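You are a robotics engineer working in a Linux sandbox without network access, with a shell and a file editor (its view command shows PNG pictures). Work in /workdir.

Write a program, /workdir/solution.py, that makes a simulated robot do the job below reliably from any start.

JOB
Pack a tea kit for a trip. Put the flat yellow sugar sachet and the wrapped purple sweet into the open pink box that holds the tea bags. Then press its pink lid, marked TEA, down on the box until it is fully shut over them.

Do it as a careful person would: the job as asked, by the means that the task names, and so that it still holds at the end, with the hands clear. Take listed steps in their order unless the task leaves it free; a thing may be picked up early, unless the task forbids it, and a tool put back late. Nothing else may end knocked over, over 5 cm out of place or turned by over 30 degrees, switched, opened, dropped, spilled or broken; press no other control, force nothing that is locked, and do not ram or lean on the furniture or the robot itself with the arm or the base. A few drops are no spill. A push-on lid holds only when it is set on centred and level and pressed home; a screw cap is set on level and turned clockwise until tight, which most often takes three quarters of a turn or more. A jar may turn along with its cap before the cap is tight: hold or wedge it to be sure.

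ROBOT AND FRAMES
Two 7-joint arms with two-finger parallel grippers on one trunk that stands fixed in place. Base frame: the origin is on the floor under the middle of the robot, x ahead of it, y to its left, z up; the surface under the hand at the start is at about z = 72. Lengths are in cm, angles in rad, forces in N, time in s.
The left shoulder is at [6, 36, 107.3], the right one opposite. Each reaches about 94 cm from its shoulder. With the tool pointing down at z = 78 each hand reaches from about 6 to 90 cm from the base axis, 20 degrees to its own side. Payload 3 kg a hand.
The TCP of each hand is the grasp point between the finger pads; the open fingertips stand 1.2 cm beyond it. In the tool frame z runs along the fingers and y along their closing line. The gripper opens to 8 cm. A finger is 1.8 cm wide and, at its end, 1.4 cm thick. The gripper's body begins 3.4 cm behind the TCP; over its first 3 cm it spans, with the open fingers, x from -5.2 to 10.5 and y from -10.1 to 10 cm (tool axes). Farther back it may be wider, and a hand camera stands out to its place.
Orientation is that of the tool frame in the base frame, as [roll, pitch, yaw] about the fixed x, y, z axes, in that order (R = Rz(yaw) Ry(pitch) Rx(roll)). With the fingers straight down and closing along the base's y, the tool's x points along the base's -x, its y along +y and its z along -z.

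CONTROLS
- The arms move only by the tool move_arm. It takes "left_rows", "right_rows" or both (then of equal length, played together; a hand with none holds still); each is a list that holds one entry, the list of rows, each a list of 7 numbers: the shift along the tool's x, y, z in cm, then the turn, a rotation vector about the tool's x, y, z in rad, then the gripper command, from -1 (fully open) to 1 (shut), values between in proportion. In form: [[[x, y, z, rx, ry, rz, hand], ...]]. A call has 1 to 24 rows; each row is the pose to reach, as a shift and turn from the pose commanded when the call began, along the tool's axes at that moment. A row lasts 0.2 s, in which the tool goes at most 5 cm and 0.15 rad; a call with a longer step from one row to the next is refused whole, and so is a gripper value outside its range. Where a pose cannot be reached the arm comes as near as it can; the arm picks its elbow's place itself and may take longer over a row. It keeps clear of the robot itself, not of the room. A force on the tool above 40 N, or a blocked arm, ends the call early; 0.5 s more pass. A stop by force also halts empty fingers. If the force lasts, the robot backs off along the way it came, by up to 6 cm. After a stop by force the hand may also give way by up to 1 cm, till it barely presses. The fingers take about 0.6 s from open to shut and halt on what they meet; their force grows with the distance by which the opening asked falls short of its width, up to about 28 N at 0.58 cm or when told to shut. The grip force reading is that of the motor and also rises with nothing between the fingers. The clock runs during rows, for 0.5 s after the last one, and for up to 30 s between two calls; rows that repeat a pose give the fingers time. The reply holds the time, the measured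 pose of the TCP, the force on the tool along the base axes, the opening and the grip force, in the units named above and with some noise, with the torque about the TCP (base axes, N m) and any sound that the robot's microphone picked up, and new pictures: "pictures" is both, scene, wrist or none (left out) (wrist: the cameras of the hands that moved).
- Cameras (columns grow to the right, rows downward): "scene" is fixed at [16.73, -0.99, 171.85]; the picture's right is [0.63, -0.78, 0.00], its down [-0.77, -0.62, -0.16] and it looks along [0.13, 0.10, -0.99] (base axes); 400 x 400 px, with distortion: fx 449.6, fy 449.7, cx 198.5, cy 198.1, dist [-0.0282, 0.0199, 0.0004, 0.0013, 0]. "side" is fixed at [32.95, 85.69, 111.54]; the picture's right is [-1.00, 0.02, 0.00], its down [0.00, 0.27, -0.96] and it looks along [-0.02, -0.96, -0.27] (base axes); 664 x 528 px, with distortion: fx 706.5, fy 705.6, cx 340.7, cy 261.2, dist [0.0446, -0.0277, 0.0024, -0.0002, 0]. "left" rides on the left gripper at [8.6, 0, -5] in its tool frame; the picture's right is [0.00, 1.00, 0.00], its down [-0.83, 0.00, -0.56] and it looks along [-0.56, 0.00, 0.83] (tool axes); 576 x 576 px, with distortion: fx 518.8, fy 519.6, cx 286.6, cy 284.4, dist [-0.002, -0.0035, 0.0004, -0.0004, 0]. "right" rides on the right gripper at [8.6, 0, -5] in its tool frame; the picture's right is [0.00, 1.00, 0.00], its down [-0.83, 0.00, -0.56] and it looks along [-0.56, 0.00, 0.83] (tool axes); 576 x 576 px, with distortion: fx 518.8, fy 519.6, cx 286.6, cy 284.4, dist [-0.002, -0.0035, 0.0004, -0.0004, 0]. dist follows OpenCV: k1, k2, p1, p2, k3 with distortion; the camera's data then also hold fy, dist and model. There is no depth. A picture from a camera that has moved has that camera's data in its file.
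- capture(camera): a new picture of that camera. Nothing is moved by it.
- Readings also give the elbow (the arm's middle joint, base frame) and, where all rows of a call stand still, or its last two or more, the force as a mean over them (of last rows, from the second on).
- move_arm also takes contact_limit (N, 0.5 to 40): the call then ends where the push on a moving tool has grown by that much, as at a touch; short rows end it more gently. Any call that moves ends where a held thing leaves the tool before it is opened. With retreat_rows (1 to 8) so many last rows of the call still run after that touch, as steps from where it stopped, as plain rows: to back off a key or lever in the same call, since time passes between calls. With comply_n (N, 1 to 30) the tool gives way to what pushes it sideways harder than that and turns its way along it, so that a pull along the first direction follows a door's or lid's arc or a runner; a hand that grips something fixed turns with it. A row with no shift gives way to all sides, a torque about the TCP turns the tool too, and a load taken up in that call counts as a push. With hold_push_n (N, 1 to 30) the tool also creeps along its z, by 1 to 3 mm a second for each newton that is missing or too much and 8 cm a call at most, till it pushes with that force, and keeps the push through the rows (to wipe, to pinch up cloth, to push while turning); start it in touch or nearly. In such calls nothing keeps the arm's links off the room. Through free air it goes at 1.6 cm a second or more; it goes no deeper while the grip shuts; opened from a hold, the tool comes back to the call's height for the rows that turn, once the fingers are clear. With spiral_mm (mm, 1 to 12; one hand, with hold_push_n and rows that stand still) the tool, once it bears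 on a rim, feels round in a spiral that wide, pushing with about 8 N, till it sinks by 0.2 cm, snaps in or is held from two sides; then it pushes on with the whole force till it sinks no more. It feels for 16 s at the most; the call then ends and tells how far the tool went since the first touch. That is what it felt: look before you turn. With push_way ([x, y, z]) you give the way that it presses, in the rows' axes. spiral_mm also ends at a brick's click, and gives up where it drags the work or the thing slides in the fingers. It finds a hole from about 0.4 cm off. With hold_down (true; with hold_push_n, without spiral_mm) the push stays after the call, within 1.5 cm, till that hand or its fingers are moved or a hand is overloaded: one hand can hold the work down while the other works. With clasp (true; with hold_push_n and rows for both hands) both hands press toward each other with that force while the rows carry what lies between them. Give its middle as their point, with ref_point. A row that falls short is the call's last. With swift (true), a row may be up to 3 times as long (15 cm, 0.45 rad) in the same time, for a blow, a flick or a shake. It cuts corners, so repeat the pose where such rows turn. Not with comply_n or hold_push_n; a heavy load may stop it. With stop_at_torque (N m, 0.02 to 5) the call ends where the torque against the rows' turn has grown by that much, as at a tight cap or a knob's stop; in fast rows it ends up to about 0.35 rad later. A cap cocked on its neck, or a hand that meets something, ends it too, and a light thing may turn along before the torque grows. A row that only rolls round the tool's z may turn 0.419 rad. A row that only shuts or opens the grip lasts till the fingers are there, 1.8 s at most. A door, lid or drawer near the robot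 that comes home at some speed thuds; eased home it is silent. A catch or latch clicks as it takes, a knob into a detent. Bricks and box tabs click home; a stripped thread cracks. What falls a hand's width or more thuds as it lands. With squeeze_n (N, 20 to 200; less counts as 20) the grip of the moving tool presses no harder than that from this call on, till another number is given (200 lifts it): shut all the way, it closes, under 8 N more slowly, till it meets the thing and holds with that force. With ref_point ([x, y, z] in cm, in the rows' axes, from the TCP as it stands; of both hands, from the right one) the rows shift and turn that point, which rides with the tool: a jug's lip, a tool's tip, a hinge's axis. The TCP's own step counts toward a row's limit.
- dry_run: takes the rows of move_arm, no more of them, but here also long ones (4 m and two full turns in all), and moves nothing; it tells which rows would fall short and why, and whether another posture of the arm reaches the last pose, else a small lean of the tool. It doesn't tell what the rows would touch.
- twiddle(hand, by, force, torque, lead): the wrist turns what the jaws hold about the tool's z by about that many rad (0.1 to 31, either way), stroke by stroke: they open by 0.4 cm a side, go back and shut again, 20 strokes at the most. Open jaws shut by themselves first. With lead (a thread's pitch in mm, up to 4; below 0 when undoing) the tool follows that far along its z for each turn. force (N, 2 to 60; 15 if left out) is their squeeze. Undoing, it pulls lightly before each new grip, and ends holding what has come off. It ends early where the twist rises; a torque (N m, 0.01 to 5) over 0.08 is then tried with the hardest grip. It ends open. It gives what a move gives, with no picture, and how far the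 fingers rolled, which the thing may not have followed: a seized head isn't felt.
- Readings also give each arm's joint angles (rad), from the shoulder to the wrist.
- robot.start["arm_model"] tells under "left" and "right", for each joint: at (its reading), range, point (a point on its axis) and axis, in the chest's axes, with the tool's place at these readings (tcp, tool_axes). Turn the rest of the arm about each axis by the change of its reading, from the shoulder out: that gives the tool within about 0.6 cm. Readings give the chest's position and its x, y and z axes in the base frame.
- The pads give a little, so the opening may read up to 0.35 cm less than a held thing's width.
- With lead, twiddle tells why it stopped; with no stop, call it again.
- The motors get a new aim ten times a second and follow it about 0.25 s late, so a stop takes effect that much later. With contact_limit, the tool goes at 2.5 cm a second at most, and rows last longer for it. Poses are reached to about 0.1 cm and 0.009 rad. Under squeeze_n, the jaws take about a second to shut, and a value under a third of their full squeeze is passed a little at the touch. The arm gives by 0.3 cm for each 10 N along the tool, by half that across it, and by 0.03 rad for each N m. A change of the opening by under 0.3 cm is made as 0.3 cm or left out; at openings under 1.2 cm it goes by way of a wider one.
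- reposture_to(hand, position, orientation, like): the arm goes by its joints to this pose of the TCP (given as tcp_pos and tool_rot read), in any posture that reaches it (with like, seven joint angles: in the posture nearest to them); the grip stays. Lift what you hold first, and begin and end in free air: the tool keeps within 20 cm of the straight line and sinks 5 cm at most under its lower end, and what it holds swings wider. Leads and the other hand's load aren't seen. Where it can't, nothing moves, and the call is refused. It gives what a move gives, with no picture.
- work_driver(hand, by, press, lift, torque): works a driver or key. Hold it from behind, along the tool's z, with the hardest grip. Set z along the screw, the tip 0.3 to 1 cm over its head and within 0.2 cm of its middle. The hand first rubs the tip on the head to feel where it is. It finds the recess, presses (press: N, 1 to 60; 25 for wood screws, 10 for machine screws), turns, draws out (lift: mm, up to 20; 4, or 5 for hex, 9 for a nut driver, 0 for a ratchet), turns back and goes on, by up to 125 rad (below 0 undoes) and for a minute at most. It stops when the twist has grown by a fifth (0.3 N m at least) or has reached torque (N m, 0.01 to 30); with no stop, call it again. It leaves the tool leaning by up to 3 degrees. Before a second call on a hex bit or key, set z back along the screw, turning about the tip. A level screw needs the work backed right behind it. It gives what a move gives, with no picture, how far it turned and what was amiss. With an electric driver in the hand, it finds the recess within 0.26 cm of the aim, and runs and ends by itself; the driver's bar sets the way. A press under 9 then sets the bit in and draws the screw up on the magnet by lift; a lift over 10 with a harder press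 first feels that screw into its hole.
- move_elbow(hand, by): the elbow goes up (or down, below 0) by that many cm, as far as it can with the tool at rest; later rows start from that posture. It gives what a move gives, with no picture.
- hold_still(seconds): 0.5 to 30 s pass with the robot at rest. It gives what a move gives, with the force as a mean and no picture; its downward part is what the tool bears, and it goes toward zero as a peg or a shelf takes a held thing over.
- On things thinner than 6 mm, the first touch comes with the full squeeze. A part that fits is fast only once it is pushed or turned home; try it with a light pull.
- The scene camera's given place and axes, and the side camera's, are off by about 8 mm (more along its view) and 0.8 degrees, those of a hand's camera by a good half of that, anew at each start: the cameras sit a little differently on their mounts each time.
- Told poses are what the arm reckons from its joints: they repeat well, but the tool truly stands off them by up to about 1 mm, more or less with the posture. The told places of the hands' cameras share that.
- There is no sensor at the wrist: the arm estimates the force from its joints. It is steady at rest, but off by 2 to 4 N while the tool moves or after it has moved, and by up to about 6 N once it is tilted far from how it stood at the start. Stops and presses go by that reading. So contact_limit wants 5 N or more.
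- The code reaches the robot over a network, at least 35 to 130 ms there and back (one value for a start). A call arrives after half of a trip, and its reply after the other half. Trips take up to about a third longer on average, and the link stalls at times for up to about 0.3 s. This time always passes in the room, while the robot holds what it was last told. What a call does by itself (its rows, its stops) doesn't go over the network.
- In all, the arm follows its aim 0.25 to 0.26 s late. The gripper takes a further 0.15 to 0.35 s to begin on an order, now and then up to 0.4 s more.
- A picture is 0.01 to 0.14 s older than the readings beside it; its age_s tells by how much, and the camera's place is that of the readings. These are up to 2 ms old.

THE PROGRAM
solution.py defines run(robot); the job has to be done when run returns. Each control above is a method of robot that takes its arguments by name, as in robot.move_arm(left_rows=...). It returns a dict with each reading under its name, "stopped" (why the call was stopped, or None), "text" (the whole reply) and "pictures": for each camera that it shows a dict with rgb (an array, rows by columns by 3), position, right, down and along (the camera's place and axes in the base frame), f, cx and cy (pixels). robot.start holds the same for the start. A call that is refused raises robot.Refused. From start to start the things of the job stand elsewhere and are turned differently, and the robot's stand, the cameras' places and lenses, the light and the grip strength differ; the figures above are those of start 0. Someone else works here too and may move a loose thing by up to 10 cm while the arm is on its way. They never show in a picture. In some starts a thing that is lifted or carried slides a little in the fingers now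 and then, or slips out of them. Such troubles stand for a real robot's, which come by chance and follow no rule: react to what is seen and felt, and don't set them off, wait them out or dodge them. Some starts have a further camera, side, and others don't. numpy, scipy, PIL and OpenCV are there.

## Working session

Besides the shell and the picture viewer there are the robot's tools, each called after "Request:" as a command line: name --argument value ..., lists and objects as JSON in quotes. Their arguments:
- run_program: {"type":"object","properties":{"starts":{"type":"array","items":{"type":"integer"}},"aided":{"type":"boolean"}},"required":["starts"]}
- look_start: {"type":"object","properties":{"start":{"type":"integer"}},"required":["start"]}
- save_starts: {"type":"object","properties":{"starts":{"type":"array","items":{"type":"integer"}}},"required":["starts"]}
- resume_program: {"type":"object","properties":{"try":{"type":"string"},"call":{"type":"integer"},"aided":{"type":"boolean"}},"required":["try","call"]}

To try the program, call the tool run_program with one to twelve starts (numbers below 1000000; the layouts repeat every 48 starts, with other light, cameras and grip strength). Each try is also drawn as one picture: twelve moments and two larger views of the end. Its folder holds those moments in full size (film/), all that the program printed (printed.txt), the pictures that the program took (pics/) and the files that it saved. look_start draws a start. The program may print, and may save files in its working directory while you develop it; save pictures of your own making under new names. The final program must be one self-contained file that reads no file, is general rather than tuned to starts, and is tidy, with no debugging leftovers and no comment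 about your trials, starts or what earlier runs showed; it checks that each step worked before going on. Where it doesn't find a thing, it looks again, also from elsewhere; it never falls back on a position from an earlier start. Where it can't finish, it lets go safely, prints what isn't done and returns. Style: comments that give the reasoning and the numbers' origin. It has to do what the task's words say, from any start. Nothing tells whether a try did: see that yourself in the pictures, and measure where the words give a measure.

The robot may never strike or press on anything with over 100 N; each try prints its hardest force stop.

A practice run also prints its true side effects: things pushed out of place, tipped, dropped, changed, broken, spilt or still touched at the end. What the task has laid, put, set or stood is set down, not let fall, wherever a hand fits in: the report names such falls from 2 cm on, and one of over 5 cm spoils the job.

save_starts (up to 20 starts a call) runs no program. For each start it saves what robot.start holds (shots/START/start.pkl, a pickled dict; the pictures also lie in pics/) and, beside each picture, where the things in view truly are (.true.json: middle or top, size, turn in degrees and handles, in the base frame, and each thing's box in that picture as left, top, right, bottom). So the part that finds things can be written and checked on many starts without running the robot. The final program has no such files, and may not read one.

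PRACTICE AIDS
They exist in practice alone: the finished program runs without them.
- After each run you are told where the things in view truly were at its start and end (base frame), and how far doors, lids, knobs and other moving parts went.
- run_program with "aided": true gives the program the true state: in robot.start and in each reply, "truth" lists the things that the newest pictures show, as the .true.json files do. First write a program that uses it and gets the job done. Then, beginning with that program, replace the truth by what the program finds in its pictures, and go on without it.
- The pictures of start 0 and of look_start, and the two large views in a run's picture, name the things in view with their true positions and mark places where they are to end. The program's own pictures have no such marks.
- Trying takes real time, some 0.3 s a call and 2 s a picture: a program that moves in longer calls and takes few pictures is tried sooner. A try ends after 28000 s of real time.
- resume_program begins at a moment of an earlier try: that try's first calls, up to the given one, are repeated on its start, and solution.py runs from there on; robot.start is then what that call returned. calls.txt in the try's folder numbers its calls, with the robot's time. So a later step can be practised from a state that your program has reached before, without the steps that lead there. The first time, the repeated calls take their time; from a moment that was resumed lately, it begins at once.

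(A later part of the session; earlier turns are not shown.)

```bash
cd /workdir; cat src/a_head.py src/d_job.py
```

```text
"""Pack the tea kit: sugar sachet and sweet into the open tea box, then shut its lid.

The scene camera only says roughly where things are. Everything that needs
precision is measured with a hand camera, whose mounting error is first
calibrated on the tea box. The lid has about 1 mm of play on the box, so a
held thing and the box are measured in one and the same picture just before
they meet. Lengths are in cm, angles in rad, forces in N.
"""
from contextlib import suppress
from functools import cached_property
from itertools import product

import cv2
import numpy as np
from scipy import ndimage
from scipy.spatial.transform import Rotation

SACHET, SWEET, LID, BOX, SHUT_BOX = "sachet", "sweet", "lid", "tea box", "shut box"

TABLE = 72.0            # from the task
RIM = 4.6               # the box's height
LID_HEIGHT = 1.1
SHUT_HEIGHT = 5.0       # the lid's skirt reaches 0.7 down over the rim
ON_BOX = TABLE + 3.5    # a lid's middle lies at 3.9 or more on the box, at 2 to 3 leaning against it


# ------------------------------------------------------------------ geometry

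def pose(position, rotation):
    result = np.eye(4)
    result[:3, :3], result[:3, 3] = rotation, position
    return result


def upright(x, y, z, yaw):
    """A level pose. All poses are 4 x 4 matrices, in the base frame unless it says otherwise."""
    return pose([x, y, z], Rotation.from_euler("z", yaw).as_matrix())


def offset(step):
    """The pose for a shift and a rotation vector, six numbers in all."""
    return pose(step[:3], Rotation.from_rotvec(step[3:]).as_matrix())


def step_of(transform):
    return np.r_[transform[:3, 3], Rotation.from_matrix(transform[:3, :3]).as_rotvec()]


def apply(transform, points):
    return points @ transform[:3, :3].T + transform[:3, 3]


def at_height(transform, z):
    return pose([*transform[:2, 3], z], transform[:3, :3])


def levelled(transform):
    return upright(*transform[:3, 3], yaw_of(transform))


def apart(first, second):
    return np.linalg.norm(first[:2, 3] - second[:2, 3])


def tilt_of(transform):
    return np.arccos(np.clip(transform[2, 2], -1, 1))


def yaw_of(transform):
    return np.arctan2(transform[1, 0], transform[0, 0])


def wrap(angle, period=2 * np.pi):
    return (angle + period / 2) % period - period / 2


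def ring(length, width, radius, z, facets=6):
    """A rectangle with rounded corners, level at height z."""
    points = []
    for quarter, (sx, sy) in enumerate(((1, 1), (-1, 1), (-1, -1), (1, -1))):
        for angle in (quarter + np.linspace(0, 1, facets + 1)) * np.pi / 2:
            points.append([sx * (length / 2 - radius) + radius * np.cos(angle),
                           sy * (width / 2 - radius) + radius * np.sin(angle), z])
    return np.array(points)


# Convex outlines, measured in close-up pictures. Each thing's origin is the
# middle of its underside and its x runs along its length.
BOX_RIM = ring(9.2, 6.6, 1.2, RIM - 0.03)
BOX_FOOT = ring(9.2, 6.6, 1.2, 0.6)             # below this the wall curves inward
LID_TOP = ring(10.06, 7.44, 1.5, LID_HEIGHT - 0.1, 4)       # its edge is chamfered
LID_SHAPE = np.vstack([ring(10.06, 7.44, 1.5, 0.0, 4), LID_TOP])
SHAPES = {
    BOX: np.vstack([BOX_FOOT, BOX_RIM]),
    LID: LID_SHAPE,
    SHUT_BOX: np.vstack([BOX_FOOT, LID_SHAPE + [0, 0, SHUT_HEIGHT - LID_HEIGHT]]),
    SACHET: np.vstack([ring(10.0, 1.8, 0.0, 0.2, 0), ring(10.0, 1.8, 0.0, 0.45, 0)]),
    SWEET: np.vstack([ring(3.6, 2.0, 0.0, 0.55, 0), ring(1.8, 1.6, 0.0, 1.1, 0)]),
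}


# ----------------------------------------------------------------------- job

LOOKOUT = TABLE + 23.0          # the hand camera sees 13 cm to each side from here
HOVER = TABLE + 10.0            # fingertips 1.8 over the cups
# The underside of a carried thing passes 1 cm over the cups, or over the box if no cup is near its way.
HIGH_CARRY, LOW_CARRY = TABLE + 8.0, TABLE + RIM + 1.0
NEAR_BOX = 12.0                 # within this of its middle, the lid or the sachet may touch the box
TRIES = 12                      # for each step; a slip can cost three, with a push and a new grasp

# The fingertips' height over the table. Low gives the pads most of a thing's
# side; high lets the hand's body, 4.6 above them, pass over the shut sugar box.
LOW_TIPS, HIGH_TIPS = 0.18, 0.55
# What the pads read with a thing between them. The sweet is 1.1 thick, 1.85 wide and 3.6 long.
GRIP_WIDTHS = {SACHET: (0.2, 2.2), SWEET: (0.7, 4.0), LID: (6.95, 7.75)}

# Grasps as a shift along the thing and a turn against it. Up to 0.5 rad the
# closing fingers turn a small thing into line. From 0.85 on, both ends of the
# sweet meet the pads and it is held by them; in between it would be squeezed out.
GRASPS = {
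    SACHET: [(0, turn) for turn in (0, -0.3, 0.3)] + [(shift, 0) for shift in (-2.0, 2.0, -3.5, 3.5)],
    SWEET: [(0, turn) for turn in (0, -0.25, 0.25, -0.5, 0.5, -0.85, 0.85, -1.1, 1.1, -1.35, 1.35, np.pi / 2)],
    LID: [(shift, 0) for shift in (0, -1.5, 1.5, -2.8, 2.8)],
}

# Where things go, in the box's frame. The sachet only fits along a diagonal;
# the sweet goes on the tea bags beside it, with the fingers clear of the walls.
# The tea bags reach up to 2.8 and the sachet on them to 3.5.
IN_BOX = {SACHET: upright(0, 0, 2.9, np.radians(30)), SWEET: upright(-1.45, 0.75, 3.4, np.radians(62))}


class NotFound(Setback):
    """A search of the whole table was in vain."""


def opening_for(name, turn):
    """Wide enough to pass a thing that lies askew, with 0.4 to spare on each side."""
    if name == LID:
        return WIDE_OPEN
    return 2.0 * abs(np.cos(turn)) + 3.6 * abs(np.sin(turn)) + 0.8


class Job:
    """The steps of the job, and what is known of the things between them."""

    def __init__(self, robot):
        self.robot = robot
        self.arms = [Arm(robot, "left"), Arm(robot, "right")]
        self.arm = None             # the one at work; the other is parked
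        self.places = {}            # where each thing was last seen
        self.first_seen = {}        # (x, y) at which each thing was first found
        self.holding = None         # the name of the thing in the hand
        self.held = None            # its pose in the hand's frame
        self.off_slope = False      # whether it was taken off a slope, and so may hang askew
        self.around = None          # the surroundings from which it was taken
        self.failed = []            # hand poses that met something or missed
        self.contents = set()       # what has been seen in the box; None if that may have changed
        self.box_views = []         # the pictures in which it was seen
        self.lid_on = False         # once it is, lifting the lid would take the box along
        # A picture with nothing to measure in it may also trip the arithmetic; that too calls for a new look.
        self.setbacks = (Setback, robot.Refused, ValueError, IndexError, cv2.error)

    def use(self, arm):
        """Only one arm is over the things at a time; None parks both."""
        for other in self.arms:
            if other is not arm:
                other.park()
        self.arm = arm

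    def arm_for(self, where):
        """The arm that reaches this place and the box with most ease, else the one nearer its own."""
        box = self.places.get(BOX, where)

        def merit(arm):
            there = arm.room(where[:2, 3])
            both = min(there, arm.room(box[:2, 3]))
            staying = (arm is self.arm) * (6.0 if apart(where, box) < NEAR_BOX else 2.0)
            return min(both, 6.0) + staying if both > 0 else there - 100.0
        return max(self.arms, key=merit)

    def reaches_box(self, arm):
        """Should neither arm have the box within its ring, the one that comes nearer has to do."""
        rooms = {other: other.room(self.places[BOX][:2, 3]) for other in self.arms}
        return rooms[arm] >= min(max(rooms.values()), 0.0)

    def off_table(self, spots):
        """How far spots lie outside the area that is known to be table.

        Its edge does not show against the dark floor, but it must reach round the things that stood on it.
        """
        known = np.array(list(self.first_seen.values()))
        return np.maximum(np.maximum(known.min(0) - spots, spots - known.max(0) - [8.0, 0.0]), 0).max(-1)

    # ------------------------------------------------------------ looking

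    def look(self, lifted=True):
        """A hand camera picture. A held thing is checked anew in each, as it may slide or slip out."""
        shot, hand, name = self.arm.look(), self.arm.at, self.holding
        if name is None:
            return shot
        held = self.held
        if name == LID:
            # Over the box only half of its outline shows, so a new fit has to be clearly the better one.
            _, unmoved = fit(LID, shot, hand @ held, [1e-6] * 6, (2,))
            where, support = fit(LID, shot, hand @ held, IN_HAND, (40, 20, 8, 3, 2))
            held = np.linalg.inv(hand) @ where if support > max(unmoved + 0.08, 0.4) else held
            print("   held lid", step_of(np.linalg.inv(hand) @ where).round(3), round(unmoved, 2), round(support, 2), self.arm.width)  #DBG
        else:
            seen = held_by_mark(name, shot, hand, held, lifted)
            # The sweet shows in the pads' reading, but the soft sachet has to be seen.
            held = seen if seen is not None or name == SACHET else held
        if held is None or not GRIP_WIDTHS[name][0] < self.arm.width < GRIP_WIDTHS[name][1]:
            self.let_go()           # of whatever else the fingers may have caught
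            raise Setback(f"the {name} is not in the fingers")
        self.held = held
        shot.hidden = ndimage.binary_dilation(shot.region(apply(hand @ held, SHAPES[name])), iterations=10)
        return shot

    def guesses(self, name):
        """Places worth a close look: the last known, the scene camera's, then a hand camera's sweep."""
        if name in self.places:
            yield self.places[name]
        self.use(None)
        scene = Shot(self.robot.capture(camera="scene")["pictures"]["scene"])
        for other in {SACHET, SWEET, LID} - {name} - set(self.places):
            for where in spot(other, scene)[:1]:
                self.places[other] = where
        yield from spot(name, scene)[:3]
        if name != BOX:             # the scene camera misses what lies on or against the box
            yield from (self.places[BOX] @ upright(0, y, 0, 0) for y in (5, -5))
        for arm in self.arms:
            for distance, heading in ((36, 0.2), (40, 0.7), (45, 1.1), (62, 0.7), (60, 0.25)):
                self.use(arm)
                arm.fly(arm.from_polar(distance, -heading * arm.sign, TABLE + 32.0, arm.sign * np.pi / 4))
                yield from spot(name, arm.look())[:2]

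    def find(self, name, arm=None):
        """Returns a picture from over the thing, in which it has been recognised and measured."""
        for where in self.guesses(name):
            for _ in range(3):
                self.use(arm or self.arm_for(where))
                self.arm.fly(self.arm.above(where, LOOKOUT, 5.0))
                shot = self.look()
                guess, where = where, measure(name, shot, where)
                if where is None and name == LID:       # fallen on or against the box, it is known by its label
                    labels = spot_marks(LID, shot, TABLE + 3.0)
                    where = nearest([label for label in labels if apart(label, self.places[BOX]) < NEAR_BOX], guess)
                print("  look", name, self.arm.side, guess[:2, 3].round(2), None if where is None else (where[:3, 3].round(2), np.degrees(yaw_of(where)).round(1)))  #DBG
                if where is None:
                    break
                if apart(where, guess) < 3.5:           # else it may be cut off by the picture's border
                    self.places[name] = where
                    self.first_seen.setdefault(name, where[:2, 3])
                    return shot
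        raise NotFound(f"the {name} is nowhere to be seen")

    def calibrate(self, arm):
        """Find the hand camera's mounting error from views of the box all round the wrist's range."""
        # An arm that only hands something over may not reach the box; the lid serves as well.
        name = LID if arm.room(self.places[BOX][:2, 3]) < -3.0 else BOX
        self.find(name, arm)
        target, shots = self.places[name], []
        distance, heading = arm.polar(target)[:2]
        for twist, z, shift in ((-1.3, 14, (3, -3)), (-0.4, 10, (0, 0)), (0.5, 20, (5, 1)), (1.4, 11, (1, 2))):
            view = arm.from_polar(distance, heading, TABLE + z, twist) @ upright(*shift, 0, 0)
            arm.travel(arm.within_ring(view), HOVER)
            shots.append(arm.look())

        def placing(numbers, shot):
            shift = shot.camera @ np.linalg.inv(shot.camera @ offset(numbers[3:]))
            return shift @ target @ upright(numbers[0], numbers[1], 0, numbers[2])

        # The task gives about 0.5 cm and 0.01 rad for the mounting error.
        numbers, support = fit_edges(name, shots, placing, [2, 2, 0.3] + [0.5] * 3 + [0.01] * 3,
                                     (45, 30, 15, 6, 3, 2))
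        print("  calib", arm.side, numbers.round(3), np.round(support, 2))  #DBG
        if min(support) < 0.5:
            raise Setback(f"the views of the {name} do not agree")
        arm.mount, arm.calibrated = arm.mount @ offset(numbers[3:]), True
        print('  mount', arm.side, step_of(arm.mount).round(5).tolist())  #DBG
        self.places[name] = target @ upright(numbers[0], numbers[1], 0, numbers[2])

    def views_round(self, name):
        """Pictures of a thing from four sides, by the calibrated camera of the arm that is to handle it."""
        shots = [self.find(name)]
        arm = self.arm_for(self.places[name])
        if arm is not self.arm or not arm.calibrated:
            if not arm.calibrated:
                self.calibrate(arm)
            shots = [self.find(name, arm)]
        first = arm.polar(arm.at)[3]
        for twist in sorted(wrap(first + np.pi / 2 * np.arange(1, 4)), key=lambda twist: -twist * np.sign(first)):
            view = arm.from_polar(*arm.polar(self.places[name])[:2], LOOKOUT, np.clip(twist, -2.5, 2.5))
            arm.fly(arm.within_ring(view @ upright(3.0, 0, 0, 0)))
            shots.append(arm.look())
        return shots

    def survey(self, name):
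        """Find how a thing lies, which after a slip need not be flat on the table, and what is round it."""
        shots = self.views_round(name)
        guess = self.places[name]
        flat = [measure(LID, shot, guess) for shot in shots] if name == LID else []
        where = nearest([where for where in flat if where is not None], guess)
        if where is None:
            where = locate(name, shots, guess)
        print("  survey", name, None if where is None else (where[:3, 3].round(2), np.degrees(yaw_of(where)).round(1)), sum(w is not None for w in flat))  #DBG
< truncated lines 307-363 >
...above_all else np.inf
            merit = min(gap, 0.4) - 0.05 * abs(shift) - 0.25 * abs(turn) - self.drawbacks(where @ grasp)
            tips = LOW_TIPS
            if name == SWEET and self.around.overhangs(where @ grasp, low_things):
                # High fingertips hold the sweet's body, but ride over the thin ends of its wrapper.
                merit, tips = (merit, HIGH_TIPS) if abs(turn) <= 0.5 else (merit - 0.5, LOW_TIPS)
            options.append((merit, grasp, opening, tips))
        print("  options", *[(round(step_of(o[1])[5], 2), round(o[0], 2), o[3]) for o in sorted(options, key=lambda o: -o[0])[:5]])  #DBG
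        return max(options, key=lambda option: option[0])

    def choose_push(self, name):
        """The push along one of a thing's axes that best frees it: the hand's first and last pose, or None."""
        around, where, options = self.around, self.places[name], []
        half = SHAPES[name][:, :2].max(0)
        twists = np.pi / 2 * np.arange(4)
        for quarter, side, twist, length in product(range(4), (0, -0.7, 0.7), twists, (3, 5, 7, 9, 11)):
            way, rear = where @ upright(0, 0, 0, quarter * np.pi / 2), half[quarter % 2]
            path = [way @ upright(x - rear, side, 0, twist) for x in np.linspace(-2.3, length - 1.2, 4)]
            gap = min(*(around.clearance(hand, 0.0) for hand in path),
                      around.gap(around.to_any, way, 0, length + rear, 0, 0))
            end = way @ upright(length, 0, 0, -quarter * np.pi / 2)
            freed = around.room_for(name, end)          # the fingers need 3
            merit = (5 * (min(gap, 0.4) - self.drawbacks(path[0])) + 4 * min(freed, 0.5) + min(freed, 3.2)
                     - 0.15 * length - abs(side) - 3 * self.off_table(end[:2, 3]))
            if gap > -0.1:
                options.append((merit, path[0], path[-1]))
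        print("  push", len(options), *[(round(o[0], 2), o[1][:2, 3].round(1), o[2][:2, 3].round(1)) for o in sorted(options, key=lambda o: -o[0])[:1]])  #DBG
        return max(options, key=lambda option: option[0])[1:] if options else None

    def push_free(self, name, first, last):
        """Slide a thing along the table with the shut fingers."""
        arm = self.arm
        # A leaning lid is met just under its middle.
        z = FINGERTIP + max(self.places[name][2, 3] - 0.3, TABLE + (LOW_TIPS if name == SACHET else HIGH_TIPS))
        self.failed.append(first)
        arm.opening = 0.0
        arm.travel(at_height(first, HOVER), HOVER)
        arm.move(at_height(first, z), 0.2, contact_limit=TOUCH)
        arm.move(at_height(last, z), 0.3, contact_limit=TOUCH)
        arm.move(at_height(last @ offset(step_of(np.linalg.inv(last) @ first) * 0.1), z + 0.3))
        arm.rise_to(HOVER, 1.0)
        self.places[name] = pose(self.places[name][:3, 3] + 0.8 * (last - first)[:3, 3], self.places[name][:3, :3])

    def pick(self, name):
        """Take a thing, measuring it again on the way down, and check after a short lift that it came along."""
        self.survey(name)
        arm, base = self.arm, self.places[name][2, 3]
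        merit, grasp, opening, tips = self.choose_grasp(name)
        print("  grasp", step_of(grasp)[[0, 5]].round(2), round(merit, 2))  #DBG
        leaning = name == LID and TABLE < base < ON_BOX
        push = self.choose_push(name) if merit < (0.15 if leaning else -0.4) else None
        if push:
            self.push_free(name, *push)
            raise Setback(f"the {name} had to be pushed free first")

        self.failed.append(self.places[name] @ grasp)       # until it has proved good
        arm.opening = opening
        arm.travel(at_height(self.places[name] @ grasp, HOVER), HOVER)
        if base == TABLE:
            arm.move(at_height(self.look_again(name) @ grasp, TABLE + 6.3), 1.0, contact_limit=TOUCH)
            arm.settle(at_height(self.look_again(name) @ grasp, TABLE + 6.3), 0.1)
        hand = self.places[name] @ grasp
        arm.move(at_height(hand, base + 3.0 + 1.5 * leaning), 0.4, contact_limit=TOUCH)
        arm.settle(at_height(hand, base + 3.0 + 1.5 * leaning), 0.06 if name == LID else 0.1)
        if base == TABLE:
            if arm.feel(TABLE + FINGERTIP + tips, 0.2) and arm.at[2, 3] > TABLE + FINGERTIP + HIGH_TIPS + 0.1:
                raise Setback(f"something is in the way beside the {name}")
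        elif arm.feel(base + FINGERTIP - (1.0 if leaning else 0.3), 0.05):      # what it lies on may stop the fingers
            arm.rise_to(arm.at[2, 3] + 0.1)
        self.holding, self.held = name, upright(-grasp[0, 3] * grasp[0, 0], 0, base - arm.at[2, 3], 0)
        self.off_slope = leaning or (name == SACHET and base > TABLE)
        if name == SACHET:
            arm.pinch()
        else:
            arm.grip(0.0, squeeze_n=20)         # the least there is
        print("  grip", arm.width, arm.reading("gripper_force"), arm.at[:3, 3].round(2))  #DBG
        self.look(lifted=False)
        arm.rise_to(arm.at[2, 3] + 2.0, 0.5)
        self.look()
        self.failed.pop()

    def hand_for(self, place):
        """The level hand pose that has the held thing over a place, with its lowest point at that height."""
        lowest = apply(self.held, SHAPES[self.holding] * [1, 1, 0])[:, 2].min()
        return at_height(place @ np.linalg.inv(levelled(self.held)), place[2, 3] - lowest)

    def carry_to(self, place):
        """Carry the held thing to over a place; returns that place, turned the way the wrist prefers."""
        arm, around = self.arm, self.around
        if abs(arm.polar(self.hand_for(place))[3]) > np.pi / 2:
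            place = place @ upright(0, 0, 0, np.pi)
        goal = self.hand_for(at_height(place, LOW_CARRY))
        # The lid and the fingers on it reach 5.7 from its middle.
        gap = min(around.gap(around.to_tall, hand @ self.held, 0, 0, 0, 0) for hand in arm.swing(goal, 0))
        print("  carry", round(gap, 1))  #DBG
        # Hanging askew by 0.5 rad, an end of the lid or the sachet is 2.5 lower than its middle.
        height = (HIGH_CARRY if gap < 6.7 else LOW_CARRY) + 2.5 * self.off_slope
        goal = self.hand_for(at_height(place, height))
        arm.travel(goal, goal[2, 3])
        return place

    def let_go(self):
        """Open by only 0.7, as the box's walls leave no more room, and rise clear."""
        arm, name = self.arm, self.holding
        self.places[name] = upright(*(arm.at @ self.held)[:2, 3], TABLE, yaw_of(arm.at))
        self.holding = None
        if name in IN_BOX and apart(self.places[name], self.places[BOX]) < NEAR_BOX:
            self.contents = None
        arm.grip(min(arm.width + 0.7, WIDE_OPEN))
        arm.rise_to(max(arm.at[2, 3] + 2.0, TABLE + 7.0), 1.0)

    def free_place(self):
        """A place near the held thing's last, where any grasp has room and one arm reaches it and the box."""
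        arm, around, origin = self.arm, self.around, self.places[self.holding]
        spots = around.spots
        onward = np.max([other.room(spots) for other in self.arms if self.reaches_box(other)], 0)
        reach = np.minimum(arm.room(spots), onward)
        # The hand's body reaches 10.5 from its middle, the lid with the fingers 7.
        margin = np.min([around.to_tall - 10.5, around.to_any - 7.0, reach], 0)
        merit = (np.minimum(margin, 2.5) - 0.02 * np.linalg.norm(spots - origin[:2, 3], axis=-1)
                 - 10 * (self.off_table(spots) + np.maximum(0.7 - reach, 0.0)))
        for spot in spots[::4, ::4].reshape(-1, 2)[np.argsort(-merit[::4, ::4], None)[:1000]]:
            place = upright(*spot, TABLE, yaw_of(origin))
            if min(around.room_for(self.holding, place), around.clearance(self.hand_for(place), arm.width + 0.7)) > 0.3:
                print("  aside", spot.round(1), merit.max().round(2))  #DBG
                return place
        return at_height(origin, TABLE)

    def lay_aside(self, at_once=False):
        """Set the held thing down at a free place or, if the way there is barred, right where it is."""
        arm = self.arm
        place = at_height(levelled(arm.at @ self.held), TABLE) if at_once else self.carry_to(self.free_place())
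        self.look()
        if not arm.feel(self.hand_for(place)[2, 3] + 1.0, 0.3):
            arm.feel(self.hand_for(place)[2, 3] + 0.05, 0.05)
        self.let_go()

    def fetch(self, name):
        """End up holding a thing squarely, in a hand that reaches the box."""
        self.pick(name)
        by_its_ends = name == SWEET and self.arm.width > 2.2
        askew = self.off_slope or by_its_ends or tilt_of(self.held) > 0.1
        # Beside the sweet, the fingers have only 0.4 to spare at the box's wall.
        off_middle = abs(self.held[0, 3]) > (0.4 if name == SWEET else 1.2)
        if askew or off_middle or not self.reaches_box(self.arm):
            raise Setback(f"the {name} has to be laid down and taken anew")

    # ------------------------------------------------------------ packing

    def line_up(self, place, heights, within):
        """Bring the held thing over a place in the box's frame, measuring again at each height."""
        arm = self.arm
        place = np.linalg.inv(self.places[BOX]) @ self.carry_to(self.places[BOX] @ place)
        for height in heights:
            self.check_box()
            goal = at_height(self.places[BOX] @ place, TABLE + height) @ np.linalg.inv(self.held)
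            arm.move(goal, 1.0, contact_limit=TOUCH)
        arm.settle(goal, within)
        return place

    def pack(self, name):
        """Set a thing down on the tea bags and see that it lies inside."""
        if self.is_packed(name):
            return
        self.fetch(name)
        arm = self.arm
        self.line_up(IN_BOX[name], (RIM + 1.0, RIM + 1.0), 0.06)
        z = TABLE + IN_BOX[name][2, 3] - self.held[2, 3]
        if arm.feel(z, 0.25) and arm.at[2, 3] > z + 0.45:       # on the rim, the sweet stops 0.7 short
            raise Setback(f"the {name} caught on the box")
        print("  down", arm.at[:3, 3].round(2), arm.reading("ft_force"))  #DBG
        self.check_box()
        self.let_go()
        if not self.is_packed(name):
            raise Setback(f"the {name} does not lie inside the box")

    def set_lid_on(self):
        """Set the lid on, centred and level, and push it home while it is still in the fingers."""
        for name in IN_BOX:         # does nothing unless one of them has come out again
            self.pack(name)
        self.fetch(LID)
        arm = self.arm
        place = self.line_up(np.eye(4), (RIM + 0.5, RIM + 0.3), 0.04)
        for _ in range(3):
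            self.check_box()
            # Seen from this side, a lid that sits true seems 0.045 short of the box's middle.
            aim = at_height(self.places[BOX] @ place, TABLE + RIM + 0.3) @ upright(-0.045, 0, 0, 0)
            error = step_of(np.linalg.inv(arm.at @ self.held) @ aim)
            print("  aim", error.round(3))  #DBG
            arm.settle(aim @ np.linalg.inv(self.held))
            if abs(error * [1, 1, 0, 3, 3, 4]).max() < 0.07:
                break
        home = TABLE + SHUT_HEIGHT - LID_HEIGHT
        arm.snapped = False
        touched = arm.feel(home - self.held[2, 3] - 0.3, 0.05)
        if not arm.snapped:
            self.check_box()
            lid = arm.at @ self.held
            print("  seat", touched, lid[:3, 3].round(2), tilt_of(lid).round(3), step_of(np.linalg.inv(lid) @ self.places[BOX] @ place)[[0, 1, 5]].round(3))  #DBG
            # The skirt slides on freely to 0.2 above home; riding on the rim it stays 0.45 higher.
            if not touched or lid[2, 3] > home + 0.4 or tilt_of(lid) > 0.025:
                arm.rise_to(arm.at[2, 3] + 1.0, 0.2)
                raise Setback("the lid did not slide over the rim")
        arm.feel(arm.at[2, 3] - 1.0, 0.05, 18.0)        # the task gives 6 to 30 N for a push fit
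        print("  press", (arm.at @ self.held)[:3, 3].round(2), arm.snapped)  #DBG
        self.lid_on = True
        self.let_go()

    def press_lid(self):
        """Press on the lid's middle with the shut fingers, and feel how high it then stands."""
        arm, top = self.arm, TABLE + SHUT_HEIGHT + FINGERTIP
        arm.grip(0.0)
        arm.travel(at_height(nearest([self.places[BOX]], arm.at), HOVER), HOVER)
        arm.feel(top + 0.3, 0.2)
        arm.feel(arm.at[2, 3] - 1.6, 0.07, 25.0)        # the arm gives by 1.2 under that force
        proud = arm.at[2, 3] - top
        print("  fingertips", round(proud, 3), arm.snapped, arm.reading("ft_force"))  #DBG
        arm.rise_to(HOVER, 1.0)
        if not arm.snapped and abs(proud) > 0.18:       # before it snaps, the lid stands 0.2 proud
            self.lid_on = False
            raise Setback("the lid is not fully shut")

    def shut(self):
        """The lid counts as shut if it was heard to snap and is seen on the box; else it is pressed once more."""
        if not self.lid_on:
            self.set_lid_on()
        arm = self.arm
        arm.travel(arm.above(self.places[BOX], TABLE + 15.0))
        where, support = fit(SHUT_BOX, arm.look(), self.places[BOX])
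        print("  shut", round(support, 2), step_of(np.linalg.inv(self.places[BOX]) @ where).round(2))  #DBG
        if support > 0.6:
            self.places[BOX] = upright(*where[:2, 3], TABLE, yaw_of(where))
        if not arm.snapped or support <= 0.6:
            self.press_lid()

    # ------------------------------------------------------------ the whole

    def insist(self, step, *arguments):
        """Repeat a step after each setback; tells whether it worked in the end."""
        searches = 0
        for _ in range(TRIES):
            try:
                step(*arguments)
                return True
            except self.setbacks as why:
                print(f"Setback: {why}.")
                searches += isinstance(why, NotFound)
            self.recover()
            if searches == 2:
                break
        return False

    def recover(self):
        """End up over everything with an empty hand: a held thing would block the camera's view."""
        for attempt in range(TRIES):
            with suppress(*self.setbacks):
                if self.holding:
                    self.look()             # if it has slipped out, this notes where
                    self.lay_aside(at_once=attempt >= 2)
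                if self.arm and self.arm.at[2, 3] < HOVER:
                    self.arm.rise_to(HOVER, 1.0)
                return


def run(robot):
    job = Job(robot)
    shut = (job.insist(job.find, BOX) and job.insist(job.pack, SACHET) and job.insist(job.pack, SWEET)
            and job.insist(job.shut))
    job.insist(job.use, None)
    if shut:
        print("Done: the sachet and the sweet are in the tea box and its lid is shut.")
    else:
        missing = [f"the {name} is not known to be packed; " for name in IN_BOX if name not in (job.contents or ())]
        print(f"Not done: {''.join(missing)}the tea box is not shut.")
```

```bash
cd /workdir; sed -n 190,270p src/d_job.py
```

```text
        first = arm.polar(arm.at)[3]
        for twist in sorted(wrap(first + np.pi / 2 * np.arange(1, 4)), key=lambda twist: -twist * np.sign(first)):
            view = arm.from_polar(*arm.polar(self.places[name])[:2], LOOKOUT, np.clip(twist, -2.5, 2.5))
            arm.fly(arm.within_ring(view @ upright(3.0, 0, 0, 0)))
            shots.append(arm.look())
        return shots

    def survey(self, name):
        """Find how a thing lies, which after a slip need not be flat on the table, and what is round it."""
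        shots = self.views_round(name)
        guess = self.places[name]
        flat = [measure(LID, shot, guess) for shot in shots] if name == LID else []
        where = nearest([where for where in flat if where is not None], guess)
        if where is None:
            where = locate(name, shots, guess)
        print("  survey", name, None if where is None else (where[:3, 3].round(2), np.degrees(yaw_of(where)).round(1)), sum(w is not None for w in flat))  #DBG
        if where is None:
            raise Setback(f"the views of the {name} do not agree")
        if name == LID and where[2, 3] > ON_BOX and apart(where, self.places[BOX]) > 6.0:
            raise NotFound("the lid in view belongs to another box")
        self.places[name] = where if where[2, 3] > TABLE + 0.7 else at_height(where, TABLE)
        if apart(where, self.places[BOX]) < NEAR_BOX:           # a fall or a push may have shifted that
            box, support = max((fit(BOX, shot, self.places[BOX]) for shot in shots), key=lambda result: result[1])
            print("  box beside", step_of(np.linalg.inv(self.places[BOX]) @ box).round(2), round(support, 2))  #DBG
            if support > 0.5:
                self.places[BOX] = upright(*box[:2, 3], TABLE, yaw_of(box))
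        self.around = Surroundings(name, self.places[name], self.places[BOX], shots, self.box_views)

    def look_again(self, name):
        """Measure a thing on the table from where the hand is; someone may have moved it."""
        before = self.places[name]
        where = measure(name, self.look(), before, 0.5)
        print("  again", name, None if where is None else step_of(np.linalg.inv(before) @ where)[[0, 1, 5]].round(3))  #DBG
        if where is not None:
            self.places[name] = where
        if where is None or apart(where, before) > 1.0 or abs(wrap(yaw_of(where) - yaw_of(before))) > 0.3:
            raise Setback(f"the {name} is no longer where it was")
        return where

    def check_box(self):
        """Measure the box in a picture that also shows the held thing, so their errors cancel."""
        shot, before = self.look(), self.places[BOX]
        where, support = fit(BOX, shot, before)
        print("   box", step_of(np.linalg.inv(before) @ where).round(3), round(support, 2))  #DBG
        if support < 0.5:
            self.contents = None            # so that it is looked for and into again
            raise Setback("the box is no longer where it was")
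        self.places[BOX] = upright(*where[:2, 3], TABLE, yaw_of(where))

    def is_packed(self, name):
        """Whether a thing lies in the box. It looks from four sides if the contents may have changed."""
        if self.contents is None:
            self.box_views = self.views_round(BOX)
            self.contents = {thing for thing in IN_BOX if lies_inside(thing, self.box_views, self.places[BOX])}
        return name in self.contents

    # ------------------------------------------------------------ picking

    def drawbacks(self, hand):
        """What speaks against a hand pose, in cm of clearance: a twisted wrist, or failures there."""
        twist = abs(self.arm.polar(hand)[3])
        failures = sum(abs(step_of(np.linalg.inv(hand) @ old)[[0, 1, 5]] / [1, 1, 0.15]).max() < 1
                       for old in self.failed)
        return 0.02 * twist + 10.0 * (twist > 2.6) + 0.3 * failures

    def choose_grasp(self, name):
        """The plainest grasp with room for the hand: its merit, pose in the thing's frame, opening and tip height."""
        where, options = self.places[name], []
        low_things = [self.places[thing] for thing in (BOX, LID) if thing in self.places]
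        above_all = ON_BOX if name == LID else TABLE + 2.5       # on or in the box, the fingers feel their way
        for (shift, turn), flip in product(GRASPS[name], (0, np.pi)):
            grasp, opening = upright(shift, 0, 0, turn + flip), opening_for(name, turn)
            gap = self.around.clearance(where @ grasp, opening) if where[2, 3] < above_all else np.inf
            merit = min(gap, 0.4) - 0.05 * abs(shift) - 0.25 * abs(turn) - self.drawbacks(where @ grasp)
            tips = LOW_TIPS
            if name == SWEET and self.around.overhangs(where @ grasp, low_things):
                # High fingertips hold the sweet's body, but ride over the thin ends of its wrapper.
                merit, tips = (merit, HIGH_TIPS) if abs(turn) <= 0.5 else (merit - 0.5, LOW_TIPS)
            options.append((merit, grasp, opening, tips))
        print("  options", *[(round(step_of(o[1])[5], 2), round(o[0], 2), o[3]) for o in sorted(options, key=lambda o: -o[0])[:5]])  #DBG
        return max(options, key=lambda option: option[0])
```

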